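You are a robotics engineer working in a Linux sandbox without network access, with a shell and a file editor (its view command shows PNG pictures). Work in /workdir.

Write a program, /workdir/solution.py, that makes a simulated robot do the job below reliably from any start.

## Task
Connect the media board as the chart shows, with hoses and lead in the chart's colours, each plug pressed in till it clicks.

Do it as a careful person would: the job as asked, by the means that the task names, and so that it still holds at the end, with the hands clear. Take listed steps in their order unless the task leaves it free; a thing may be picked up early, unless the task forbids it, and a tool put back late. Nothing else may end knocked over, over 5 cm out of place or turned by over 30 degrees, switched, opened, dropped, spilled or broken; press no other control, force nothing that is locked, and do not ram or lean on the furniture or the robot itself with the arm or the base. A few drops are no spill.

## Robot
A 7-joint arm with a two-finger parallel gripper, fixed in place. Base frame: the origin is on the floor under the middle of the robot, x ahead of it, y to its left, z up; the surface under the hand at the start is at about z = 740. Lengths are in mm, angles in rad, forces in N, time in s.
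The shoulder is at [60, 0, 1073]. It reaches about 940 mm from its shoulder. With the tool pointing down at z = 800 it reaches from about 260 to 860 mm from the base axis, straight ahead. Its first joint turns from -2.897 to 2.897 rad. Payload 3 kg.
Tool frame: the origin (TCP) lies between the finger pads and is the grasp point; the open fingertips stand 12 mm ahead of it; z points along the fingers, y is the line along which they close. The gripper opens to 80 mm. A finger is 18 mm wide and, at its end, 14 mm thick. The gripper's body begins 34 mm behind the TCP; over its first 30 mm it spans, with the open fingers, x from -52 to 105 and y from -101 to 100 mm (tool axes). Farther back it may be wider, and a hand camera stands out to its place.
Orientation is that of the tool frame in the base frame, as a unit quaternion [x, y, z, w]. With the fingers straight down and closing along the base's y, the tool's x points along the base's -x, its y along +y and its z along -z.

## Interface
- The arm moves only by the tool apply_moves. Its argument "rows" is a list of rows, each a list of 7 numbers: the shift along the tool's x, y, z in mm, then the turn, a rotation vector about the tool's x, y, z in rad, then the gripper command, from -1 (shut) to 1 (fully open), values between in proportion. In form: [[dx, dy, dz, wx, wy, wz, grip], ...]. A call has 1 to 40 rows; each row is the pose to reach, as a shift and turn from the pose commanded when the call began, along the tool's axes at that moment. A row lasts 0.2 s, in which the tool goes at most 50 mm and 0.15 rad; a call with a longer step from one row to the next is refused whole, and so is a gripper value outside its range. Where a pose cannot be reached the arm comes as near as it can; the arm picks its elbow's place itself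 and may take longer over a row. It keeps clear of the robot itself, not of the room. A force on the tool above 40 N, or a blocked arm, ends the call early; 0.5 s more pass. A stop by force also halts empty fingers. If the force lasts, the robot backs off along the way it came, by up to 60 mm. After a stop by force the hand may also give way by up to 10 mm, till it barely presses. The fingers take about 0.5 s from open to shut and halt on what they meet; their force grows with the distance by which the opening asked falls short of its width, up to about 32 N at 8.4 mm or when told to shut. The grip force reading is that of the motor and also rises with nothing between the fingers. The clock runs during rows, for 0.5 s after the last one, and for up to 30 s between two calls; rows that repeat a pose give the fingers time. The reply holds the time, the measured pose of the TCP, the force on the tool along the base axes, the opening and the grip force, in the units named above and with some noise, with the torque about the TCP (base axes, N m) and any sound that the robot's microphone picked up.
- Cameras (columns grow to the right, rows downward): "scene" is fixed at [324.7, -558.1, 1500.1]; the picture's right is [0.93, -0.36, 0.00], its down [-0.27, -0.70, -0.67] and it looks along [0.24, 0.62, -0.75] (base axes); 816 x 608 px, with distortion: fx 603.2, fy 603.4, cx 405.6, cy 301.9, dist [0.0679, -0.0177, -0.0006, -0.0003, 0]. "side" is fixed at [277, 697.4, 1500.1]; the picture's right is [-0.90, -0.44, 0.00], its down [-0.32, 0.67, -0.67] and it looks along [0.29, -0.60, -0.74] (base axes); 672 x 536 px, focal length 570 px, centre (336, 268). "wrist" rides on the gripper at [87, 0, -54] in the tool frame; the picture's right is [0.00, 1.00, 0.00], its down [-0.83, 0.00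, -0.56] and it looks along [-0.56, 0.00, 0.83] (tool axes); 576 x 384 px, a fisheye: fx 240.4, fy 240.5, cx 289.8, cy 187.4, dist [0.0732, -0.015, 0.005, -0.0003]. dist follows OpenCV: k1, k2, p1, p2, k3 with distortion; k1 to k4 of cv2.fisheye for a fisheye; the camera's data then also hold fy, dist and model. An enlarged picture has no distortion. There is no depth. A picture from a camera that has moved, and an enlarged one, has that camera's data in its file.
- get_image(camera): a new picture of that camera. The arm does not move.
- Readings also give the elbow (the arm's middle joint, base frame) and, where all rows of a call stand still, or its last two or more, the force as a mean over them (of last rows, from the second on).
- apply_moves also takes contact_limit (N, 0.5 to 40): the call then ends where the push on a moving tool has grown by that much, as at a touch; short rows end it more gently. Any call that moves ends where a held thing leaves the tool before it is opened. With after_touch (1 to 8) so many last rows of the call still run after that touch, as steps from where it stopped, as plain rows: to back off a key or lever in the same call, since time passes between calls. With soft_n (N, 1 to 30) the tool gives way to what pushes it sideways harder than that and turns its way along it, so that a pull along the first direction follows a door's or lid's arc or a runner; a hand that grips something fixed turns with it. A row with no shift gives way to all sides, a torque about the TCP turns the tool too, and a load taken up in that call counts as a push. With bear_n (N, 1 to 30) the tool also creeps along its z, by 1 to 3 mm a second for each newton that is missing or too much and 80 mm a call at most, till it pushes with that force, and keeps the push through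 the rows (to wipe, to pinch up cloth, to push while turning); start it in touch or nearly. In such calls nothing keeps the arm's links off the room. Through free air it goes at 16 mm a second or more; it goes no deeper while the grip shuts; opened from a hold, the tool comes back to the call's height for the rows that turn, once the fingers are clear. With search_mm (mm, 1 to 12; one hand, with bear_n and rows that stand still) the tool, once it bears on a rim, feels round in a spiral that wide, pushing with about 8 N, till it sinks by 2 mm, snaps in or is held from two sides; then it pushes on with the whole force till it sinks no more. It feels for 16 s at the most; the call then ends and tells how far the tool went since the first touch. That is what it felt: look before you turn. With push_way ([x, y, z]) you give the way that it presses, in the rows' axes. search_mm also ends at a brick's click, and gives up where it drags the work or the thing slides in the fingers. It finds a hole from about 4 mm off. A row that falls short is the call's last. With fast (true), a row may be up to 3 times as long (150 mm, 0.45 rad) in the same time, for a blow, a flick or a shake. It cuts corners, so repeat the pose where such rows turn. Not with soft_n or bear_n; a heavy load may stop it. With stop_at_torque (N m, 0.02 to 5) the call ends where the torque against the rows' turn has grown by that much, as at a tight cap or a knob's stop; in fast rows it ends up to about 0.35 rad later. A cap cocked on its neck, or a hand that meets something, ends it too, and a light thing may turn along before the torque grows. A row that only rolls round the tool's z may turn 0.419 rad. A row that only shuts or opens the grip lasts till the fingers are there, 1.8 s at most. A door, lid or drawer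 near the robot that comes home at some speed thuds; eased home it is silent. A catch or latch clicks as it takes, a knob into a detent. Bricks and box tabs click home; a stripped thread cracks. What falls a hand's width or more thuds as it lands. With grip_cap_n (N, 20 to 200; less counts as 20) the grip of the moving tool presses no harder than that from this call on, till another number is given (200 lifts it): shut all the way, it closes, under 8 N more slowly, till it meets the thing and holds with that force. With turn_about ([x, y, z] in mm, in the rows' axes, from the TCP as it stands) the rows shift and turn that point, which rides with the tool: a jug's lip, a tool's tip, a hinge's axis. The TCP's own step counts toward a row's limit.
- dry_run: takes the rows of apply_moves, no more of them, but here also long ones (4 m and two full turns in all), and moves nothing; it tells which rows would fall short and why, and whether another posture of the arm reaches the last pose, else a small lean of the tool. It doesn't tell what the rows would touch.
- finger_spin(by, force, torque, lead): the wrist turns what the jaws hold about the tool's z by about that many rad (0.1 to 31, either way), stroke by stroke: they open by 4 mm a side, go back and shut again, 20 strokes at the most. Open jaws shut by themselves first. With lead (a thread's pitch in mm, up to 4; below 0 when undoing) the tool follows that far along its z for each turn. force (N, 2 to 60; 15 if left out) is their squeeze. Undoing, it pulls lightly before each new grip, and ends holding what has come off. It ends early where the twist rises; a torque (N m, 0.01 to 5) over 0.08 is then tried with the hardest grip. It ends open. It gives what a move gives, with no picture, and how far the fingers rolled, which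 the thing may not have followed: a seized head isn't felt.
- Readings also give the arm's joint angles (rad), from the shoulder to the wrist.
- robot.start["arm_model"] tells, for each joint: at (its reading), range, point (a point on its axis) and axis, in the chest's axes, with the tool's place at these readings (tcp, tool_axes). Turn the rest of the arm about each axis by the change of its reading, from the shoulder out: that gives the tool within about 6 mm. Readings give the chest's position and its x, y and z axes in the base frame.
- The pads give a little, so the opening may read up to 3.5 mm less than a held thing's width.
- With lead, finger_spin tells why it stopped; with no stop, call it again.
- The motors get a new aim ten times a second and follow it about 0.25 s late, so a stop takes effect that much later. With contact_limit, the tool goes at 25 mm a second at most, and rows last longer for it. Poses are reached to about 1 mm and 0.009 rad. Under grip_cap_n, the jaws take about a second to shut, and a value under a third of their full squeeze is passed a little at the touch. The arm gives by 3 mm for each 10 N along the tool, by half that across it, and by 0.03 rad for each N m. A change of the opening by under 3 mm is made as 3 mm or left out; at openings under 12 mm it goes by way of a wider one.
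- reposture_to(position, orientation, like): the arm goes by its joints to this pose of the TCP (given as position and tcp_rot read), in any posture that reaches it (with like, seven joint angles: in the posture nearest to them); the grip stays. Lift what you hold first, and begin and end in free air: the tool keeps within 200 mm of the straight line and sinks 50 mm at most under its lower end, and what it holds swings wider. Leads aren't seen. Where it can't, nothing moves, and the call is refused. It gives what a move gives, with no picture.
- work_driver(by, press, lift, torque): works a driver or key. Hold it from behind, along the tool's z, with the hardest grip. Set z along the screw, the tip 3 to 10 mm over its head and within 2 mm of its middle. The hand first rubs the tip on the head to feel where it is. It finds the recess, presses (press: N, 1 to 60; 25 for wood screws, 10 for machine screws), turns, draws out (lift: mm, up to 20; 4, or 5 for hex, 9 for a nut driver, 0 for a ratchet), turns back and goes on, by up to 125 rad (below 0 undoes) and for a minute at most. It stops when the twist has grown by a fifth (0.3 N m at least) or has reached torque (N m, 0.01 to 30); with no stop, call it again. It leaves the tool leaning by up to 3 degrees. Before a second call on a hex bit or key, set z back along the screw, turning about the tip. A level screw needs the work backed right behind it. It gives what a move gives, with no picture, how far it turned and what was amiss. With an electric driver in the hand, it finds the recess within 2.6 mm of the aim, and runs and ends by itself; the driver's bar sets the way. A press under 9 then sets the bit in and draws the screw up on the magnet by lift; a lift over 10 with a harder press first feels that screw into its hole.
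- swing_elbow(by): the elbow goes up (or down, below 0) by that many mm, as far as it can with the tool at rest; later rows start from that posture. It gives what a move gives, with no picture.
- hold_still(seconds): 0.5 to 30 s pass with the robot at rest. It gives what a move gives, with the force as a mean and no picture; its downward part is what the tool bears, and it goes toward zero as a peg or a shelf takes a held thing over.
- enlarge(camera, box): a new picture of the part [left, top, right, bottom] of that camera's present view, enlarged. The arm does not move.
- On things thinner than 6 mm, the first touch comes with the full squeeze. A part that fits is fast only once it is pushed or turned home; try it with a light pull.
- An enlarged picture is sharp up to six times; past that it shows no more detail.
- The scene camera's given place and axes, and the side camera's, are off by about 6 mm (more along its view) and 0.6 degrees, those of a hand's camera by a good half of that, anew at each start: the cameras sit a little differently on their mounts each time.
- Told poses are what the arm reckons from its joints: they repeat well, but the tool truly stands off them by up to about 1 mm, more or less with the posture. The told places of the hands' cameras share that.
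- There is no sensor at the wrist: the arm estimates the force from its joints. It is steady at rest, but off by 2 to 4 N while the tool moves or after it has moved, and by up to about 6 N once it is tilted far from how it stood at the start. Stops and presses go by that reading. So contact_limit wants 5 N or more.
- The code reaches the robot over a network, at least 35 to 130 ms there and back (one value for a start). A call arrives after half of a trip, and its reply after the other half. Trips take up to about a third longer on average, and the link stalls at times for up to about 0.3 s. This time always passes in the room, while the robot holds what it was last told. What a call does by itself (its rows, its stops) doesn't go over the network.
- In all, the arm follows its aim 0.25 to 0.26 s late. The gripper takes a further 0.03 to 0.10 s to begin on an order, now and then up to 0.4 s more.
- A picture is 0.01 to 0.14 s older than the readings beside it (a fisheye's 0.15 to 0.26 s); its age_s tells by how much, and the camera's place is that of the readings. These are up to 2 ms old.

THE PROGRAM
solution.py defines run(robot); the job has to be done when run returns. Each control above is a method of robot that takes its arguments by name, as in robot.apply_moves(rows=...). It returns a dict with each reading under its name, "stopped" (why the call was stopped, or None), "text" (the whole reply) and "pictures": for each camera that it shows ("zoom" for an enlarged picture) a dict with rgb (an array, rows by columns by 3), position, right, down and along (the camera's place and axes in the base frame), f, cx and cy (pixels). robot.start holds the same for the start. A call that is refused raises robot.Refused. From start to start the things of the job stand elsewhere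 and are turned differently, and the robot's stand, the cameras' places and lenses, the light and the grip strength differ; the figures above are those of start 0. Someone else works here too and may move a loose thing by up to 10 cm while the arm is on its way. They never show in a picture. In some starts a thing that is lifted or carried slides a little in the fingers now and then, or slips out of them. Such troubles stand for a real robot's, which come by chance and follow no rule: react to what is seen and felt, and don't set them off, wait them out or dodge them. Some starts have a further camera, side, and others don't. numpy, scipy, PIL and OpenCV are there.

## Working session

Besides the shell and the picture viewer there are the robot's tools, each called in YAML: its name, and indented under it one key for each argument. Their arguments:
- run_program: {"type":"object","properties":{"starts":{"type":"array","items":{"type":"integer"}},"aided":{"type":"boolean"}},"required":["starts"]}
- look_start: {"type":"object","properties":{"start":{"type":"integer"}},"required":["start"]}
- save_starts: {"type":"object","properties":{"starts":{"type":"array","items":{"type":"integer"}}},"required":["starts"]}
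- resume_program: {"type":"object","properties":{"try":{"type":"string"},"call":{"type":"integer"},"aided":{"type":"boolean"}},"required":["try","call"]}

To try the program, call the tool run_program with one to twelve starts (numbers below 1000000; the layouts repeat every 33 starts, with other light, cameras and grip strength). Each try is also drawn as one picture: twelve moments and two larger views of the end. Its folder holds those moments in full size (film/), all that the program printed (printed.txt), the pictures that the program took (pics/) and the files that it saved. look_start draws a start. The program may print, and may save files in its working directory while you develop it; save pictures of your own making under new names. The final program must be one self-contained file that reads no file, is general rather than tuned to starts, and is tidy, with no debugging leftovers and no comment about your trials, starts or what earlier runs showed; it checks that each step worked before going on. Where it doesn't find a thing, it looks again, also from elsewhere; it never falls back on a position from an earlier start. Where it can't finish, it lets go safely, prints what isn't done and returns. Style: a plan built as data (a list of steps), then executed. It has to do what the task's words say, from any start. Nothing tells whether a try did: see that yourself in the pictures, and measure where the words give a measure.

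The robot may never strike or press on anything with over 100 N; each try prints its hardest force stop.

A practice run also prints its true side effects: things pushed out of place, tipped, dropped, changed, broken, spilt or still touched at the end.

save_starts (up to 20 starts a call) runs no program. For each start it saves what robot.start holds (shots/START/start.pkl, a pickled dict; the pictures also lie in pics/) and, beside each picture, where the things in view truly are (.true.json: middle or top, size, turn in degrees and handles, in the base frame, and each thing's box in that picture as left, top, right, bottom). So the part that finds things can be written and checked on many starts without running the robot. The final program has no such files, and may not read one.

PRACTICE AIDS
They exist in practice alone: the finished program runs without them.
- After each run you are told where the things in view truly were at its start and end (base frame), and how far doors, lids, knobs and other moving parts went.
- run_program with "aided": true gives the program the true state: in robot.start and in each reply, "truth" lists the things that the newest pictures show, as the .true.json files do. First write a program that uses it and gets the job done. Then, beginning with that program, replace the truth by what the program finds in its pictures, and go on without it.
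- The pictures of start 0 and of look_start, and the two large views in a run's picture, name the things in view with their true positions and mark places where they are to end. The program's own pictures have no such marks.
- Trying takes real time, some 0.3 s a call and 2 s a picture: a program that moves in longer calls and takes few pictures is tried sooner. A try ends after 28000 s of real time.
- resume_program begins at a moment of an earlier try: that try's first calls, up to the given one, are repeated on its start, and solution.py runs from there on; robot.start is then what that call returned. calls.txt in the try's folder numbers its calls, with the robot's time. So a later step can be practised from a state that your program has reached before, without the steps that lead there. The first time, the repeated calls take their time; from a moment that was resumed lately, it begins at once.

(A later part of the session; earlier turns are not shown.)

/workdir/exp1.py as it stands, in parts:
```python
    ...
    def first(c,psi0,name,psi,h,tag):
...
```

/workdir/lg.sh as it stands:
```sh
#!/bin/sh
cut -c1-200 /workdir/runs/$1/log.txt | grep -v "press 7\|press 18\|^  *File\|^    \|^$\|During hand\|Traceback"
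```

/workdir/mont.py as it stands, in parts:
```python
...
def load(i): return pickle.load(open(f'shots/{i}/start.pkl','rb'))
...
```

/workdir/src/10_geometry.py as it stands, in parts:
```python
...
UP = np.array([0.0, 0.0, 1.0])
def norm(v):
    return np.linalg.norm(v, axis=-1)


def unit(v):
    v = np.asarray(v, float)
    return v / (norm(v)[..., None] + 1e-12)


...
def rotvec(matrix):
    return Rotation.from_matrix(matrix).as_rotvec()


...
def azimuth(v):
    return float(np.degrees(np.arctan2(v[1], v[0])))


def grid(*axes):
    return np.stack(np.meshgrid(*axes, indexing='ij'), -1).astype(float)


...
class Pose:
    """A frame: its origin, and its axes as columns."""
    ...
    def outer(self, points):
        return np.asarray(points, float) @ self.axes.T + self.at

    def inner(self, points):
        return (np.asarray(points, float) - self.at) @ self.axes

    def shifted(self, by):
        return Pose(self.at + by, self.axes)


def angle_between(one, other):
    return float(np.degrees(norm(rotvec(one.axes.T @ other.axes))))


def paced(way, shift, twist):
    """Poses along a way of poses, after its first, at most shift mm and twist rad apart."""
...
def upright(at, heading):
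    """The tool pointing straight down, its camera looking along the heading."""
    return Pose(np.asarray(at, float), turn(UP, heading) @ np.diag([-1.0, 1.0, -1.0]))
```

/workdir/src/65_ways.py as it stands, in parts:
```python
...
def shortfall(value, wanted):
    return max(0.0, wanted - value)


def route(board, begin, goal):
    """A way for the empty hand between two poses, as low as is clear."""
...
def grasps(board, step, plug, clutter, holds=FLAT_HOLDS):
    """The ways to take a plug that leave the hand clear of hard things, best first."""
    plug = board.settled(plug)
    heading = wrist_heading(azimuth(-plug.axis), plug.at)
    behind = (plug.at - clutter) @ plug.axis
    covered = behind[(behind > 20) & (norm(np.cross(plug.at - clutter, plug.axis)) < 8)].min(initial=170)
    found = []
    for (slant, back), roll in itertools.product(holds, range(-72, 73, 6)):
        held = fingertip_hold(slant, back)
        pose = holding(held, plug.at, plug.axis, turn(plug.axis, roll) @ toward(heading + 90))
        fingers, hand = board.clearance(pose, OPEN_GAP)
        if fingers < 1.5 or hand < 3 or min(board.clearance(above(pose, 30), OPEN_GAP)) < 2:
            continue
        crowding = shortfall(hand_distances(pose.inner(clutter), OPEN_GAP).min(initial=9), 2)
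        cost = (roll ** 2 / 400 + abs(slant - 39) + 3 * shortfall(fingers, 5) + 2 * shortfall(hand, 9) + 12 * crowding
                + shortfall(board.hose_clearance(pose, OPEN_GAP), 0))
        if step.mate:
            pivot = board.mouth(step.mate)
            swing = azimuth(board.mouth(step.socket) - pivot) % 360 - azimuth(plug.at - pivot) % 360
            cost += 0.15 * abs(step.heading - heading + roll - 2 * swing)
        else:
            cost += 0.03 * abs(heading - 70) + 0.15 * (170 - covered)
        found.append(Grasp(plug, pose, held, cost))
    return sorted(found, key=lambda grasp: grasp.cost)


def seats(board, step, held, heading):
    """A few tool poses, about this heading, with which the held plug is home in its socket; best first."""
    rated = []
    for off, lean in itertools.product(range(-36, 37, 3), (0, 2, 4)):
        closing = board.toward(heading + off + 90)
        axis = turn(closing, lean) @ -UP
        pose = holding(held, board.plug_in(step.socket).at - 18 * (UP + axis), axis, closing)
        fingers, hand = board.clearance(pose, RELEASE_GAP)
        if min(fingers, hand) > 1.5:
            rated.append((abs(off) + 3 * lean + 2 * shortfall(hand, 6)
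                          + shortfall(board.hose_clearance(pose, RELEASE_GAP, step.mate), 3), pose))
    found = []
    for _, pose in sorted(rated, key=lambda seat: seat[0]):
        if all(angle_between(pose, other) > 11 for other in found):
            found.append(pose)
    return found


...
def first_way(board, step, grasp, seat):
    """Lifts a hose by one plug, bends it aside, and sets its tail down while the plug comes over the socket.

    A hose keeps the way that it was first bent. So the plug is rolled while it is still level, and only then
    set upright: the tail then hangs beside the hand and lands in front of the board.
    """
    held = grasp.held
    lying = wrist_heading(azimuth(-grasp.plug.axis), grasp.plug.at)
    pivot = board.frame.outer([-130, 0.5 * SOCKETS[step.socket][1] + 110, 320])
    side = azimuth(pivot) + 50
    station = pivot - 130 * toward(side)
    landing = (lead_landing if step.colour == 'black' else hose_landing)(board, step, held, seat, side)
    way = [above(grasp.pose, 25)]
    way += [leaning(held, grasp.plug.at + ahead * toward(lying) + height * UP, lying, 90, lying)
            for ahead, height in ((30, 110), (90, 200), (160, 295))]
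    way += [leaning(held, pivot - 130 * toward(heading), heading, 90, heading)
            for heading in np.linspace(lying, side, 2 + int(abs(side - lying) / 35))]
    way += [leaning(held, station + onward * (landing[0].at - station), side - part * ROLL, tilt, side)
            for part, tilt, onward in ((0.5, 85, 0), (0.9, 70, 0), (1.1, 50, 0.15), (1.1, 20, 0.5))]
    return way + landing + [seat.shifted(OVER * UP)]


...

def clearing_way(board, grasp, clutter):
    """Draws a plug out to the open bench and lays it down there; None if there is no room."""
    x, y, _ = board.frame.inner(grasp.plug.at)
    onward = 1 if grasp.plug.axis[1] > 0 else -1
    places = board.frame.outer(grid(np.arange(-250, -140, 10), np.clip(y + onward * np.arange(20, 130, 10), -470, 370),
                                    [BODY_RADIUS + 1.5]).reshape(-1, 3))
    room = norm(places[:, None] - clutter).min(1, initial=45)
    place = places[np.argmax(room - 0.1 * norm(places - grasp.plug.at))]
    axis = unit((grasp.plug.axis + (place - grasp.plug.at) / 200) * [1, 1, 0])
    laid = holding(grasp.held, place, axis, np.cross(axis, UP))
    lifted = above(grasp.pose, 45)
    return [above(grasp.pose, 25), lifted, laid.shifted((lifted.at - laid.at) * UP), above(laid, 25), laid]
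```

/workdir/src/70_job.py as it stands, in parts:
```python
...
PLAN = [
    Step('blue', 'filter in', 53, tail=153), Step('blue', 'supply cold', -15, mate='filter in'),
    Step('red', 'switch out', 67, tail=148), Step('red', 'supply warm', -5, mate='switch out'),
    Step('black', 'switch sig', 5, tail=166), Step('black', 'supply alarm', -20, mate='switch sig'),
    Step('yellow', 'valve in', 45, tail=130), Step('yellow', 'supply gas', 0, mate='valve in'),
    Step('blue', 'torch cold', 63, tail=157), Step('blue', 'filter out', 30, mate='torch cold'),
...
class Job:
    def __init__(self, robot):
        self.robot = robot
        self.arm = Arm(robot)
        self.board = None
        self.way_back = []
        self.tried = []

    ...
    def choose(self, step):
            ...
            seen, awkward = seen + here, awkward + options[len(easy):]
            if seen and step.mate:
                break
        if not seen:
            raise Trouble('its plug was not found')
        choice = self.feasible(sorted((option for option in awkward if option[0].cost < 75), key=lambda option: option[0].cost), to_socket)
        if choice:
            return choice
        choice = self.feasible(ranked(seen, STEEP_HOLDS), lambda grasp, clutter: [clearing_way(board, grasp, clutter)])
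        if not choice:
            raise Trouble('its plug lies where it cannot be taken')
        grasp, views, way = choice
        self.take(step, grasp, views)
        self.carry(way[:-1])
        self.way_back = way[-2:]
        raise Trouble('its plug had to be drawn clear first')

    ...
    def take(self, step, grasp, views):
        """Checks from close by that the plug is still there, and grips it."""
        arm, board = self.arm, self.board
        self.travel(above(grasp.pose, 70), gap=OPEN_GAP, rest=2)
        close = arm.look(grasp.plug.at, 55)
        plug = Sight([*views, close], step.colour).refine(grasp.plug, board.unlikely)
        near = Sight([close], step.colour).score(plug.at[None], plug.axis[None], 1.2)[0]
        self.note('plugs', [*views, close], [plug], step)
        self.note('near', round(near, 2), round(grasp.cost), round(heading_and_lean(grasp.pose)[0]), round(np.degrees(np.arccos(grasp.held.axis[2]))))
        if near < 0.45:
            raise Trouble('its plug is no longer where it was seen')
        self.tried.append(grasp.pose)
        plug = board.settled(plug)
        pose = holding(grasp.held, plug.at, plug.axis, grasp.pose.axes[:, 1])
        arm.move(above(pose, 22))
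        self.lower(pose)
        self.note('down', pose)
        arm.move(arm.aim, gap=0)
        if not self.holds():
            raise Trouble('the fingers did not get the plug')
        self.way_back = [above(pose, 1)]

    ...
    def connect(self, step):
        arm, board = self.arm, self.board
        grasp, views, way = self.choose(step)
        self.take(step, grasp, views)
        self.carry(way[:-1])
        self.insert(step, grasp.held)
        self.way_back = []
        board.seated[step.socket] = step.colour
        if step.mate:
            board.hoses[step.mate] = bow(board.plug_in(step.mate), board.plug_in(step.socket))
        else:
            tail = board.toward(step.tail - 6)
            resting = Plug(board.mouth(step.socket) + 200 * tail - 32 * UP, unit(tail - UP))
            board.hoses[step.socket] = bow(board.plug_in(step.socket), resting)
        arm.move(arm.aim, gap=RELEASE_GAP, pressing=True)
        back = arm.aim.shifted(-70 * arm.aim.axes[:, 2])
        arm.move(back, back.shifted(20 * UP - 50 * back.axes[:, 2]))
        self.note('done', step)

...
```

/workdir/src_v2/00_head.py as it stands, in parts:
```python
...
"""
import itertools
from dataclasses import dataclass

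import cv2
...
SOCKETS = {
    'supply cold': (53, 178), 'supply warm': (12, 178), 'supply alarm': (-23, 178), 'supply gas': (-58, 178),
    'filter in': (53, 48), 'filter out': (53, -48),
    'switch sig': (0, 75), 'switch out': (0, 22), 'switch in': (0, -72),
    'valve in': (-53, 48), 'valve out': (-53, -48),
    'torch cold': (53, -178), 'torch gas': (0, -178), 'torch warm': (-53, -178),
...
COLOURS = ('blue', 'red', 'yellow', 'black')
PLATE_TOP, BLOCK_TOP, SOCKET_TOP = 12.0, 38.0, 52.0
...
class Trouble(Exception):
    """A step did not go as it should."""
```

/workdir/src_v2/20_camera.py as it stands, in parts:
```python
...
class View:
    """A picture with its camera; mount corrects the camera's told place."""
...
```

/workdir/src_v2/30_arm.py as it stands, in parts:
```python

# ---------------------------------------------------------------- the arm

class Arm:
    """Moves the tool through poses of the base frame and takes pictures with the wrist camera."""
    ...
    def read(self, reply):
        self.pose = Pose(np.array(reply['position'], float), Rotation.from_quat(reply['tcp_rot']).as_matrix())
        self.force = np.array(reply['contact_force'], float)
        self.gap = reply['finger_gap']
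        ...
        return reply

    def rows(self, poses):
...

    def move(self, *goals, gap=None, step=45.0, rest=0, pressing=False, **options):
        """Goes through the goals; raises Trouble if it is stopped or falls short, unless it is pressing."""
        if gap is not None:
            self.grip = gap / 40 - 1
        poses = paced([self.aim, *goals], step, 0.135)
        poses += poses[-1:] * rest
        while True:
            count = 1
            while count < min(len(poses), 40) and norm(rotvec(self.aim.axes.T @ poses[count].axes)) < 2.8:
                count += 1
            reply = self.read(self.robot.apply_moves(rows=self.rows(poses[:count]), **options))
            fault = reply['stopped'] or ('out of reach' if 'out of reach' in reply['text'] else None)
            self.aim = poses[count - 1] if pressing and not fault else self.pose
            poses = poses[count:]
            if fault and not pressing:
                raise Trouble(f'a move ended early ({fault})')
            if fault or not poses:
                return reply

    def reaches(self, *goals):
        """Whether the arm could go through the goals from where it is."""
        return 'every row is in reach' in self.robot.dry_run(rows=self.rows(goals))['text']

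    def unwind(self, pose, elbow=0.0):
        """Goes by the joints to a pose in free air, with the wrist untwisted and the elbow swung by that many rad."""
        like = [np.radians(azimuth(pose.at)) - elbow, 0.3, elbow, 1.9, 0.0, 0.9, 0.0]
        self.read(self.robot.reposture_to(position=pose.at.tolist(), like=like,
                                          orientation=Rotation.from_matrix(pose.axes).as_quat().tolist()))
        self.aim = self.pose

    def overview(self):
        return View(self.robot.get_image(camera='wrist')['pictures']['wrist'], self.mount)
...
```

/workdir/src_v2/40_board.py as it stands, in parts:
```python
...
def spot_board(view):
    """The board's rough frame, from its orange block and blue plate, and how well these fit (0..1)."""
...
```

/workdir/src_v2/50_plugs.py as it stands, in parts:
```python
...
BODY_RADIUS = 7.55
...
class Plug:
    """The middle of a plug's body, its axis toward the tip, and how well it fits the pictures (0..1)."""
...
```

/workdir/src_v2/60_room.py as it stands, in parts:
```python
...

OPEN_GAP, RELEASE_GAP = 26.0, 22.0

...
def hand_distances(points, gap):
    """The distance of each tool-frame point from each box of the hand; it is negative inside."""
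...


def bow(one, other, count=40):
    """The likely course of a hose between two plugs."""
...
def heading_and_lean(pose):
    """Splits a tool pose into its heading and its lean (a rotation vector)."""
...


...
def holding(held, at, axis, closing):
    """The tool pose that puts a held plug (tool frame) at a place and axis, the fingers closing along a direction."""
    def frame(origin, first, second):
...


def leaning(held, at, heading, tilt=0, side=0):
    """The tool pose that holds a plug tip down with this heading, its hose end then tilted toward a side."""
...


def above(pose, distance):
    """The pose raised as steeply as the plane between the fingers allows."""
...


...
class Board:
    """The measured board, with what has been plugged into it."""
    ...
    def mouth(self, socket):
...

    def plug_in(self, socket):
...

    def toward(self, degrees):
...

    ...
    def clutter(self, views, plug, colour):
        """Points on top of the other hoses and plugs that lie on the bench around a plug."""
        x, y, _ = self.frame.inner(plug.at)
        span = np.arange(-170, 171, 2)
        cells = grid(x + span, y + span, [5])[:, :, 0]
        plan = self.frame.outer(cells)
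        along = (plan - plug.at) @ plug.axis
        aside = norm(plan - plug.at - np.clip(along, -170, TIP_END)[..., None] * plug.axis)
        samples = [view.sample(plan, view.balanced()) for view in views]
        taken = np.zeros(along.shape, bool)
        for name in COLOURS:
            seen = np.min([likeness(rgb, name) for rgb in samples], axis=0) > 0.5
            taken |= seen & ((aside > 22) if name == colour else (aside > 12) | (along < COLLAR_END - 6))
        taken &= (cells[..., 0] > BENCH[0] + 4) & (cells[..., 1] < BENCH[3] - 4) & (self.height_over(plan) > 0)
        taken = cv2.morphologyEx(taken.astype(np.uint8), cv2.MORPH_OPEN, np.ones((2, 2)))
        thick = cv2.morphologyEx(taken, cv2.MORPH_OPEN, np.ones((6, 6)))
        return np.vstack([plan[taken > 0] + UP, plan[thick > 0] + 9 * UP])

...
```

View /workdir/tmp/a.png

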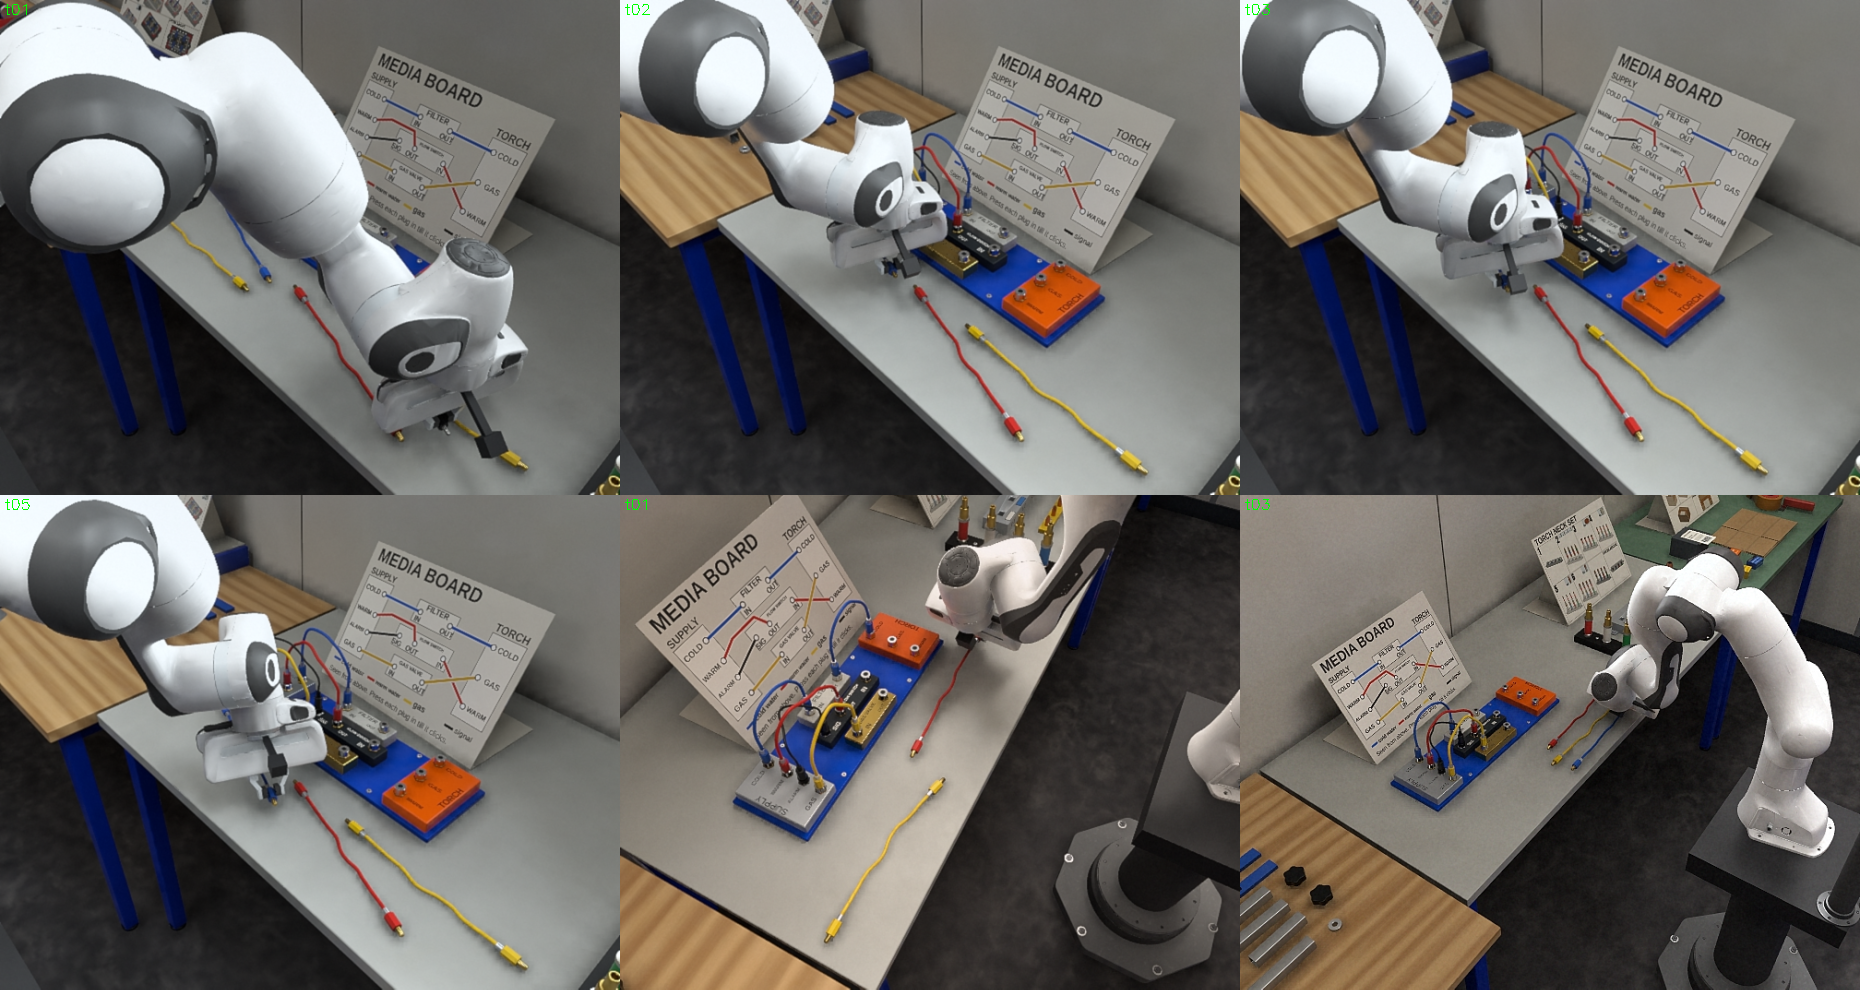

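```bash
cd /workdir && ./lg.sh 024_start11 | grep -v "unw\|press\|seat\|held" | cut -c1-150 | awk '($1>285 && $1<345) || ($1>430 && $1<480)'; grep -n " 44[0-3]\.\| 45[6-8]\." runs/024_start11/calls.txt | cut -c1-300; python3 - <<'E'
import cv2,numpy as np
im=cv2.imread('runs/024_start11/crops.png'); cv2.imwrite('tmp/a.png',im[600:1000])
E
grep unreach runs/024_start1[27]/log.txt | cut -c1-170 | awk 'NR%3==1'
```

```text
310.1 DONE switch sig wall 348 call 237
314.6  plugs black [38, 39] 0.73 [-134.5  205.5   11. ] 171 -22
314.6 costs []
317.9  plugs black [38, 39, 40] 0.75 [-134.7  205.2   11.8] 171 -23
317.9 near 0.7 38 -16 65
321.4  down err [-0.1  0.6  1.1] [ 1.7 -1.   0.7] [] [ 0.7  1.1 -0.1  1.  -0.1  1.2  1. ]
324.5 TROUBLE supply alarm its plug had to be drawn clear first 14.6
334.2  plugs black [41, 42] 0.74 [-144.5  224.6   11.5] 161 -18
334.2 costs [37, 37, 38, 39, 42]
337.3  plugs black [41, 42, 43] 0.77 [-144.7  224.6   11.5] 160 -18
337.3 near 0.71 37 -12 46
340.7  down err [-0.5  0.1  0.4] [ 0.4 -0.8  1.6] [] [0.4 1.1 0.2 1.1 0.3 1.1 0.6]
434.6  plugs blue [53, 54] 0.71 [-252.4 -363.8    8.3] -87 1
434.6 costs [22, 23, 24, 26, 27, 38]
439.4  plugs blue [53, 54, 55] 0.71 [-251.7 -363.4    8.1] -87 3
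439.4 near 0.69 22 90 43
442.1 TROUBLE torch cold a move ended early (stopped in row 4: the force on the tool changed by as much as was asked; the commanded pose now lies on t
449.9  plugs blue [56, 57] 0.71 [-252.6 -363.7    7.6] -87 2
449.9 costs [35, 36, 39, 50, 51, 59]
454.8  plugs blue [56, 57, 58] 0.71 [-251.9 -363.2    7.9] -87 2
454.8 near 0.69 35 90 43
457.5 TROUBLE torch cold a move ended early (stopped in row 4: the force on the tool changed by as much as was asked; the commanded pose now lies on t
465.3  plugs blue [59, 60] 0.71 [-252.7 -363.4    8. ] -87 2
465.3 costs [60, 61, 64, 74, 76, 84]
469.6  plugs blue [61, 62] 0.72 [-265.8  -67.9    9.2] 91 -5 | 0.31 [-26.6 -77.7  21.2] 151 -19
469.6 costs [9, 11, 12, 14, 14, 15]
474.6  plugs blue [61, 62, 63] 0.72 [-265.8  -67.6    8.5] 92 -2
474.6 near 0.65 9 -89 43
478.1  down err [-0.5  0.2  0.5] [ 0.9 -0.7  0.5] [] [ 0.2  0.6 -0.2  2.3  1.3  0.9  0.4]
343:343 440.6 s apply_moves
344:344 442.1 s apply_moves
345:345 442.2 s get_image
346:346 443.0 s apply_moves
347:347 443.9 s apply_moves
356:356 456.0 s apply_moves
357:357 457.5 s apply_moves
358:358 457.6 s get_image
359:359 458.4 s apply_moves
runs/024_start12/log.txt:254.9  unreachable 31 would fall short: row 13 (row 13: the arm is stretched; short by 38.0 mm and 3.211 rad; another posture of the arm reaches 
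runs/024_start12/log.txt:254.9  unreachable 31 would fall short: row 13 (row 13: the arm is stretched; short by 38.0 mm and 3.211 rad; another posture of the arm reaches 
runs/024_start12/log.txt:254.9  unreachable 31 would fall short: row 13 (row 13: the arm is stretched; short by 38.0 mm and 3.211 rad; another posture of the arm reaches 
runs/024_start17/log.txt:269.6  unreachable 33 would fall short: row 15, 16, 17, 18, 19, 20, 21, 22, 23, 24, 25, 26, 27, 28, 29, 30, 31, 32, 33 (row 15: the arm is stretc
runs/024_start17/log.txt:269.6  unreachable 33 would fall short: row 15, 16, 17, 18, 19, 20, 21, 22, 23, 24, 25, 26, 27, 28, 29, 30, 31, 32, 33 (row 15: the arm is stretc
runs/024_start17/log.txt:275.6  unreachable 26 would fall short: row 10, 11 (row 10: the arm is stretched; short by 70.0 mm and 0.0 rad; another posture of the arm reache
runs/024_start17/log.txt:275.6  unreachable 26 would fall short: row 10, 11 (row 10: the arm is stretched; short by 70.0 mm and 0.0 rad; another posture of the arm reache
runs/024_start17/log.txt:577.4  unreachable 24 would fall short: row 8, 9 (row 8: the arm is stretched; short by 74.0 mm and 0.0 rad; another posture of the arm reaches t
runs/024_start17/log.txt:577.4  unreachable 24 would fall short: row 8, 9 (row 8: the arm is stretched; short by 74.0 mm and 0.0 rad; another posture of the arm reaches t
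runs/024_start17/log.txt:577.4  unreachable 24 would fall short: row 8, 9 (row 8: the arm is stretched; short by 74.0 mm and 0.0 rad; another posture of the arm reaches t
```

View /workdir/tmp/a.png

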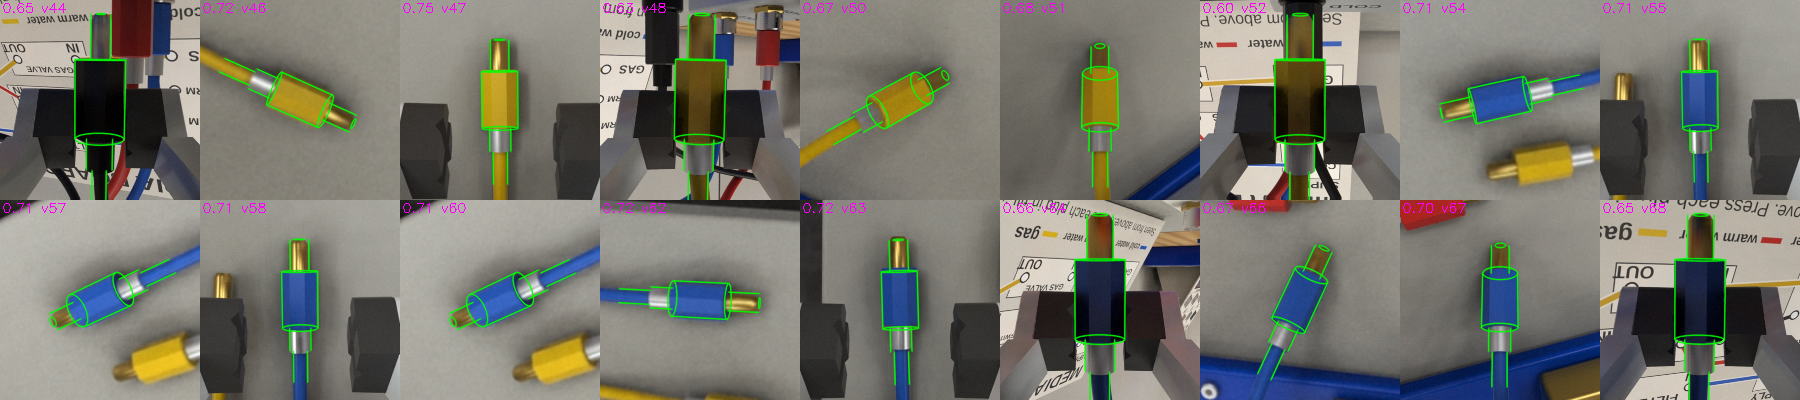

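```bash
cd /workdir && cat kin.py mont.py; ls shots | wc -l; ls shots/0/pics; python3 - <<'E'
import json,pickle
d=json.load(open('shots/0/pics/000_scene.true.json')); print(type(d),len(d)); T=d if isinstance(d,list) else list(d.values())[0]
print(str(d)[:700])
s=pickle.load(open('shots/0/start.pkl','rb')); print(s['arm_model']); print(s.keys())
E
```

```text
import numpy as np, pickle
from scipy.spatial.transform import Rotation as Rot
class Kin:
    def __init__(s,start):
        m=start['arm_model']; o=np.array(start['chest position'])
        s.at=np.array(m['at']); s.lo,s.hi=np.array(m['range']).T; s.pt=np.array(m['point'])+o
        s.ax=np.array(m['axis']); s.ax/=np.linalg.norm(s.ax,axis=1)[:,None]; s.tcp=np.array(m['tcp'])+o; s.R0=Rot.from_matrix(np.array(m['tool_axes']).T).as_matrix()
    def fk(s,q):
        q=np.atleast_2d(q); n=len(q); R=np.tile(np.eye(3),(n,1,1)); t=np.zeros((n,3)); P=[];A=[]
        for j in range(7):
            P.append(R@s.pt[j]+t); A.append(R@s.ax[j])
            R=R@Rot.from_rotvec(np.outer(q[:,j]-s.at[j],s.ax[j])).as_matrix(); t=P[-1]-R@s.pt[j]
        return R@s.tcp+t,R@s.R0,np.stack(P,1),np.stack(A,1)
    def ik(s,p,R,q,it=60):
        q=np.array(np.atleast_2d(q),float)
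        for _ in range(it):
            x,Rq,P,A=s.fk(q); e=np.c_[(p-x)/300,Rot.from_matrix(R@Rq.transpose(0,2,1)).as_rotvec()]
            J=np.concatenate([np.cross(A,x[:,None]-P)/300,A],2).transpose(0,2,1)
            dq=(J.transpose(0,2,1)@np.linalg.solve(J@J.transpose(0,2,1)+1e-3*np.eye(6),e[...,None]))[...,0]
            dq*=np.minimum(1,.4/(abs(dq).max(1,keepdims=True)+1e-9)); q=np.clip(q+dq,s.lo,s.hi)
        return q,np.linalg.norm(e,axis=1)
import pickle, cv2, numpy as np, sys
def load(i): return pickle.load(open(f'shots/{i}/start.pkl','rb'))
def mont(ims, cols, out):
    h=max(i.shape[0] for i in ims); w=max(i.shape[1] for i in ims)
    rows=(len(ims)+cols-1)//cols
    M=np.zeros((rows*h,cols*w,3),np.uint8)
    for k,i in enumerate(ims):
        if i.ndim==2: i=np.dstack([i]*3)
        M[k//cols*h:k//cols*h+i.shape[0],k%cols*w:k%cols*w+i.shape[1]]=i
    cv2.imwrite(out,M[...,::-1])
if __name__=='__main__':
    for b in range(0,36,6):
        ims=[]
        for i in range(b,b+6):
            s=load(i); im=s['pictures']['scene']['rgb'].copy()
            cv2.putText(im,str(i),(10,40),0,1.2,(255,255,0),2); ims.append(im)
            print(i,s['position'],s['tcp_rot'],s['chest position'],{c:(p['rgb'].shape,p['f'],p.get('model')) for c,p in s['pictures'].items()}, s['pictures']['scene']['position'])
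        mont(ims,3,f'tmp/scene{b}.png')
40
000_scene.json
000_scene.png
000_scene.true.json
000_side.json
000_side.png
000_side.true.json
000_wrist.json
000_wrist.png
000_wrist.true.json
<class 'dict'> 2
{'time_s': 0.0, 'things': [{'name': 'blue hose', 'centre': [487.0, -148.0, 744.0], 'corners': [[483.0, -276.0, 747.0], [483.0, -276.0, 747.0], [492.0, -20.0, 747.0], [492.0, -20.0, 747.0]], 'top_z': 747.0, 'box': [380, 358, 443, 510]}, {'name': 'blue hose plug', 'centre': [492.0, 1.0, 747.0], 'size': [15.0, 15.0, 47.0], 'yaw': 177.0, 'tilt': 90, 'foot_top_z': [740.0, 755.0], 'box': [370, 335, 384, 360]}, {'name': 'blue hose plug', 'centre': [482.0, -298.0, 747.0], 'size': [15.0, 15.0, 47.0], 'yaw': 176.0, 'tilt': 90, 'foot_top_z': [740.0, 755.0], 'box': [438, 509, 457, 547]}, {'name': 'blue hose', 'centre': [633.0, 284.0, 744.0], 'corners': [[630.0, 156.0, 747.0], [630.0, 156.0, 747.0], [637
{'at': [0.05847, -0.2337, 0.00908, 2.26369, 0.00244, 1.11143, 0.06475], 'range': [[-2.86234, 2.86234], [-1.72788, 1.72788], [-2.86234, 2.86234], [0.10472, 3.03687], [-2.86234, 2.86234], [-0.57596, 3.12414], [-3.64774, 2.07694]], 'point': [[60.0, 0.0, 0.0], [60.0, 0.0, 0.0], [-13.0, -4.3, 307.4], [67.0, 1.2, 326.5], [447.0, 26.6, 230.3], [447.0, 26.6, 230.3], [534.8, 32.4, 123.3]], 'axis': [[0.0, 0.0, 1.0], [-0.0584, 0.9983, 0.0], [-0.2312, -0.0135, 0.9728], [-0.0673, 0.9977, -0.0021], [0.8944, 0.0594, -0.4433], [-0.0662, 0.9978, 0.0001], [0.0001, 0.0001, -1.0]], 'slides': [False, False, False, False, False, False, False], 'tcp': [534.8, 32.4, 23.3], 'tool_axes': [[-1.0, -0.0015, -0.0001], [-0.0015, 1.0, 0.0001], [0.0001, 0.0001, -1.0]]}
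dict_keys(['stopped', 'text', 'time', 'position', 'tcp_rot', 'contact_force', 'wrist_torque', 'finger_gap', 'grip_force', 'joint angles', 'elbow', 'chest position', 'chest axes', 'pictures', 'arm_model'])
```

```bash
cd /workdir && cat > src/25_linkage.py <<'E'


# ---------------------------------------------------------------- the arm

class Linkage:
    """The arm's joints, to foresee how near a way brings them to their stops."""

    def __init__(self, start):
        model, chest = start['arm_model'], np.array(start['chest position'])
        self.rest = np.array(model['at'])
        self.low, self.high = np.transpose(model['range'])
        self.points, self.axes = chest + model['point'], unit(model['axis'])
        self.tool = Pose(chest + model['tcp'], np.transpose(model['tool_axes']))

    def correction(self, joints, goal):
        """The least change of the joints that takes the tool toward a goal."""
        spins = Rotation.from_rotvec(self.axes * (joints - self.rest)[:, None]).as_matrix()
        links = list(itertools.accumulate((Pose(point - spin @ point, spin) for point, spin in zip(self.points, spins)),
                                          Pose.__matmul__))
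        points = np.array([link.outer(point) for link, point in zip(links, self.points)])
        axes = np.array([link.axes @ axis for link, axis in zip(links, self.axes)])
        tool = links[-1] @ self.tool
        error = np.concatenate([(goal.at - tool.at) / 1000, rotvec(goal.axes @ tool.axes.T)])
        effects = np.hstack([np.cross(axes, tool.at - points) / 1000, axes])
        return effects @ np.linalg.solve(effects.T @ effects + 1e-4 * np.eye(6), error)

    def follow(self, joints, way):
        """The joint angles along a way of poses."""
        course = []
        for goal in paced(way, 40, 0.15):
            for _ in range(3):
                change = self.correction(joints, goal)
                joints = joints + change / max(1.0, np.abs(change).max() / 0.4)
            course.append(joints)
        return np.array(course)

    def leeway(self, joints, way):
        """The least angle (rad) that any joint has left along a way."""
        course = self.follow(joints, way)
        return np.minimum(course - self.low, self.high - course).min()
E
python3 - <<'E'
s=open('src/30_arm.py').read()
s=s.replace("# ---------------------------------------------------------------- the arm\n\n","")
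s=s.replace("        self.robot = robot\n","        self.robot = robot\n        self.linkage = Linkage(robot.start)\n")
old=s[s.index("    def move("):s.index("    def unwind(")]
new='''    def move(self, *goals, gap=None, step=45.0, rest=0, pressing=False, **options):
        """Goes through the goals; raises Trouble if it is stopped or falls well short, unless it is pressing."""
        if gap is not None:
            self.grip = gap / 40 - 1
        poses = paced([self.aim, *goals], step, 0.135)
        poses += poses[-1:] * rest
        for _ in range(12):
            count = 1
            while count < min(len(poses), 40) and angle_between(self.aim, poses[count]) < 160:
                count += 1
            reply = self.read(self.robot.apply_moves(rows=self.rows(poses[:count]), **options))
            short = re.search(r'out of reach.*?row (\\d+)', reply['text'])
            self.aim = poses[count - 1] if pressing and not (short or reply['stopped']) else self.pose
            poses = poses[int(short[1]) if short else count:]
            if reply['stopped'] and not pressing:
                raise Trouble('the hand was stopped on its way')
            if pressing or not (poses or short):
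                return reply
            if short:
                if len(poses) < 2 + rest:
                    break
                poses = paced([self.aim, poses[1]], step, 0.135) + poses[2:]
        raise Trouble('the arm could not reach')

    def reaches(self, *goals, leeway=None):
        """Whether the arm could go through the goals from where it is, its joints keeping that leeway (rad)."""
        if leeway and self.linkage.leeway(self.joints, [self.aim, *goals]) < leeway:
            return False
        return 'every row is in reach' in self.robot.dry_run(rows=self.rows(goals))['text']

'''
s=s.replace(old,new)
open('src/30_arm.py','w').write(s)
s=open('src/00_head.py').read().replace("import itertools\n","import itertools\nimport re\n"); open('src/00_head.py','w').write(s)

s=open('src/65_ways.py').read()
old=s[s.index("    way = [above(grasp.pose, 25)]\n    way += [leaning"):s.index("    way += [leaning(held, station + onward")]
new='''    x, y, _ = board.frame.inner(grasp.plug.at + 220 * toward(lying))
    hanging = board.frame.outer([np.clip(x, -230, -140), np.clip(y, -250, 220), 300])
    lifted = hanging - 130 * toward(lying)
    way = [above(grasp.pose, 25)]
    way += [leaning(held, grasp.plug.at + (lifted - grasp.plug.at) * [onward, onward, up], lying, 90, lying)
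            for onward, up in ((0.15, 0.38), (0.55, 0.7))]
    for part in np.linspace(0, 1, 2 + int(abs(side - lying) / 35)):
        heading = lying + part * (side - lying)
        way.append(leaning(held, hanging + part * (pivot - hanging) - 130 * toward(heading), heading, 90, heading))
'''
s=s.replace(old,new)
s=s.replace("""        crowding = shortfall(hand_distances(pose.inner(clutter), OPEN_GAP).min(initial=9), 2)
""","""        crowding = shortfall(hand_distances(pose.inner(clutter), OPEN_GAP).min(initial=9), 2.5)
""").replace("+ 12 * crowding","+ 20 * crowding")
old=s[s.index("def clearing_way"):]
new='''def clearing_ways(board, step, grasp, clutter):
    """Ways to draw a plug out to the open bench and lay it down there, best first."""
    at = grasp.plug.at
    if step.mate:
        outward = np.array([board.toward(angle) for angle in range(150, 195, 3)])
        places = board.mouth(step.mate) + 195 * outward + (BODY_RADIUS + 1.5 - SOCKET_TOP) * UP
        detour = norm(places - board.hoses[step.mate][-1])
    else:
        onward = np.arange(40, 140, 10) * (1 if grasp.plug.axis[1] > 0 else -1)
        lines = np.clip(board.frame.inner(at)[1] + onward, -440, 360)
        places = board.frame.outer(grid(np.arange(-270, -195, 10), lines, [BODY_RADIUS + 1.5]).reshape(-1, 3))
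        outward = unit((grasp.plug.axis + (places - at) / 300) * [0.5, 1, 0])
        detour = norm(places - at)
    room = norm(places[:, None] - clutter).min(1, initial=45)
    lifted = above(grasp.pose, 45)
    for best in np.argsort(0.2 * detour - room)[:9:3]:
        laid = holding(grasp.held, places[best], outward[best], np.cross(outward[best], UP))
        yield [above(grasp.pose, 25), lifted, laid.shifted((lifted.at - laid.at) * UP), above(laid, 25), laid]
'''
s=s.replace(old,new).replace("RELEASE_GAP","OPEN_GAP")
s=s.replace("rated.append((abs(off) + 3 * lean + 2 * shortfall(hand, 6)","rated.append((abs(off) + 12 * lean + 2 * shortfall(hand, 6)").replace("if min(fingers, hand) > 1.5:","if min(fingers, hand) > 1:")
s=s.replace("itertools.product(range(-36, 37, 3), (0, 2, 4))","itertools.product(range(-36, 37, 2), (0, 2, 4))")
s=s.replace("cost = (roll ** 2 / 400 + abs(slant - 39) + 3 * shortfall(fingers, 5) + 2 * shortfall(hand, 9)","cost = (roll ** 2 / 400 + 2 * abs(slant - 38) + 3 * shortfall(fingers, 5) + 2 * shortfall(hand, 8)")
open('src/65_ways.py','w').write(s)
s=open('src/60_room.py').read().replace("OPEN_GAP, RELEASE_GAP = 26.0, 22.0","OPEN_GAP = 23.0")
s=s.replace("np.vstack([plan[taken > 0] + UP, plan[thick > 0] + 9 * UP])","np.vstack([plan[taken > 0] + UP, plan[thick > 0] + 5 * UP, plan[thick > 0] + 9 * UP])")
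open('src/60_room.py','w').write(s)
s=open('src/70_job.py').read().replace("RELEASE_GAP","OPEN_GAP").replace("tail=166","tail=178").replace("lambda grasp, clutter: [clearing_way(board, grasp, clutter)]","lambda grasp, clutter: clearing_ways(board, step, grasp, clutter)")
open('src/70_job.py','w').write(s)
E
cat > t13.py <<'E'
from lib import *
import multiprocessing as mp
LK=Linkage(load(0))
def truth(n):
    H={}
    for f in glob.glob(f'shots/{n}/pics/*.true.json'):
        T=json.load(open(f))['things']
        for t in T:
            H[(t['name'],*t.get('centre',t.get('top',[0])))]=t
    return list(H.values())
def layout(n):
    T=truth(n); b=[t for t in T if 'media board' in t['name'] and 'chart' not in t['name']]
    P=[]
    for t in T:
        if t['name'].endswith('plug') and ('hose' in t['name'] or 'lead' in t['name']):
            c=np.array(t['centre']); col=t['name'].split()[0]; col=col if col in COLOURS else 'black'
            hs=[np.array(h['centre']) for h in T if 'corners' in h and h['name'].startswith(col) and not h['name'].endswith('plug')]
            h=min(hs,key=lambda h:abs(norm(h-c)-149)); P.append((col,Plug(c,unit((c-h)*[1,1,0]))))
    return np.array([*b[0]['centre'][:2],740.]),P
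def q_at(p):
    az=azimuth(p); s=upright(p*[.87,.87,0]+985*UP,az); return s,LK.follow(LK.rest,[LK.tool,s])[-1]
def ev(n):
    c,PL=layout(n); txt='%2d %s'%(n,c[:2]); B=Board(Pose(c,np.eye(3))); none=np.zeros((0,3))
    for step in PLAN:
        if step.mate: cur=B.hoses[step.mate]; P=[Plug(cur[-1]+22*unit(cur[-1]-cur[-2]),unit(cur[-1]-cur[-2]))]
        else: P=[p for col,p in PL if col==step.colour and (col=='black' or (B.frame.inner(p.at-150*p.axis)[1]>40)==(SOCKETS[step.socket][1]>0))]
        o=[]
        for p in P:
            G=grasps(B,step,p,none)
            if not G: o.append((-9,'nograsp')); continue
            g=G[0]; s,q=q_at(p.at); r=[]
            for k,seat in enumerate(seats(B,step,g.held,step.heading)[:3]):
                w=(second_way if step.mate else first_way)(B,step,g,seat)+[seat]
                q1=LK.follow(q,[*route(B,s,above(g.pose,70)),g.pose]); Q=np.vstack([q1,LK.follow(q1[-1],[g.pose,*w])])
                M=np.minimum(Q-LK.low,LK.high-Q); i,j=np.unravel_index(M.argmin(),M.shape)
                r.append((min(M.min(),.15)-.001*k,'h%d c%d s%d m%.2f j%d@%d/%d'%(heading_and_lean(g.pose)[0],g.cost,k,M.min(),j+1,i-len(q1),len(Q)-len(q1))))
                if M.min()>.15: break
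            o.append(max(r))
        if not o or max(o)[0]<.15: txt+='\n     %-12s '%step.socket+' | '.join(x[1] for x in o)
        B.seated[step.socket]=1
        if step.mate: B.hoses[step.mate]=bow(B.plug_in(step.mate),B.plug_in(step.socket))
        else: tail=toward(step.tail-6); B.hoses[step.socket]=bow(B.plug_in(step.socket),Plug(B.mouth(step.socket)+200*tail-32*UP,unit(tail-UP)))
    return txt
if __name__=='__main__':
    for r in mp.Pool(2).imap(ev,[int(a) for a in sys.argv[1:]] or range(33)): print(r)
E
python3 -c "
from t13 import *
print(sorted({t['name'] for t in truth(0)})); print(layout(0)[0],len(layout(0)[1]))"; time python3 t13.py
```

```text
['blue hose', 'blue hose plug', 'red hose', 'red hose plug', 'yellow hose', 'yellow hose plug']Traceback (most recent call last):
  File "<string>", line 3, in <module>
    print(sorted({t['name'] for t in truth(0)})); print(layout(0)[0],len(layout(0)[1]))
                                                        ~~~~~~^^^
  File "/workdir/t13.py", line 19, in layout
    return np.array([*b[0]['centre'][:2],740.]),P
                      ~^^^
IndexError: list index out of range
multiprocessing.pool.RemoteTraceback: 
"""
Traceback (most recent call last):
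  File "/workdir/t13.py", line 23, in ev
    c,PL=layout(n); txt='%2d %s'%(n,c[:2]); B=Board(Pose(c,np.eye(3))); none=np.zeros((0,3))
         ~~~~~~^^^
  File "/workdir/t13.py", line 19, in layout
    return np.array([*b[0]['centre'][:2],740.]),P
                      ~^^^
IndexError: list index out of range
"""

The above exception was the direct cause of the following exception:

Traceback (most recent call last):
  File "/workdir/t13.py", line 45, in <module>
    for r in mp.Pool(2).imap(ev,[int(a) for a in sys.argv[1:]] or range(33)): print(r)
             ~~~~~~~~~~~~~~~^^^^^^^^^^^^^^^^^^^^^^^^^^^^^^^^^^^^^^^^^^^^^^^^
IndexError: list index out of range

real	0m0.551s
user	0m0.676s
sys	0m0.068s
```

```bash
cd /workdir && python3 - <<'E'
s=open('t13.py').read()
s=s.replace("    return np.array([*b[0]['centre'][:2],740.]),P","""    f=spot_board(View(load(n)['pictures']['scene']))[1]; c=np.array([round((f.at[0]-45)/50)*50+45,round((f.at[1]-40)/50)*50+40,740.]); R=np.random.default_rng(n)
    for col,x in (('yellow',R.uniform(-220,-150)),('black',R.uniform(-120,-100))):
        m=c+[x,R.uniform(-240,-160),7.5]; d=toward(R.uniform(86,94))
        P+=[(col,Plug(m+s*150*d,s*d)) for s in (1,-1)]
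    return c,P""")
open('t13.py','w').write(s)
E
time python3 t13.py
```

```text
 0 [745.  90.]
 1 [695. 140.]
 2 [795. 140.]
     filter in    nograsp | nograsp
 3 [695. 140.]
     filter in    h263 c13 s0 m-0.08 j7@-1/67 | nograsp
 4 [795.  90.]
 5 [695.  40.]
     switch sig   nograsp | h89 c8 s1 m0.20 j6@51/52
 6 [695. 140.]
     switch sig   nograsp | h88 c23 s0 m-0.01 j6@49/50
 7 [745. 140.]
     filter in    nograsp | nograsp
     valve out    h-15 c19 s2 m0.47 j6@8/11
 8 [745. 190.]
     valve out    h-15 c19 s1 m0.13 j6@9/10
 9 [795. 140.]
10 [745. 140.]
     valve out    h-15 c19 s2 m0.47 j6@8/11
11 [795. 190.]
12 [695. 240.]
     valve out    h-15 c19 s1 m0.09 j6@9/10
13 [795.  90.]
14 [695. 140.]
15 [795. 140.]
16 [695.  90.]
17 [745. 240.]
     valve out    h-15 c19 s1 m0.20 j6@9/10
18 [795.  40.]
19 [695. 140.]
20 [795. 140.]
21 [795.  90.]
22 [745.  90.]
     filter in    nograsp | nograsp
23 [695. 240.]
     filter in    nograsp | nograsp
     switch sig   h-81 c32 s2 m0.11 j6@63/64 | h90 c23 s2 m0.16 j6@50/51
     valve in     h-87 c25 s2 m0.31 j6@58/61 | nograsp
     valve out    h-15 c19 s1 m0.09 j6@9/10
24 [745. 190.]
     filter in    h-95 c30 s2 m-4.22 j7@45/70 | nograsp
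     valve out    h-15 c19 s1 m0.13 j6@9/10
25 [695.  90.]
26 [745.  40.]
27 [745. 240.]
     valve out    h-15 c19 s1 m0.20 j6@9/10
28 [795.  90.]
29 [745. 140.]
     valve out    h-15 c19 s2 m0.47 j6@8/11
30 [795. 140.]
31 [745.  90.]
32 [695. 140.]
     switch sig   h-80 c32 s0 m0.06 j6@62/63 | h93 c20 s0 m0.10 j6@50/51
real	2m35.047s
user	4m59.041s
sys	0m0.553s
```

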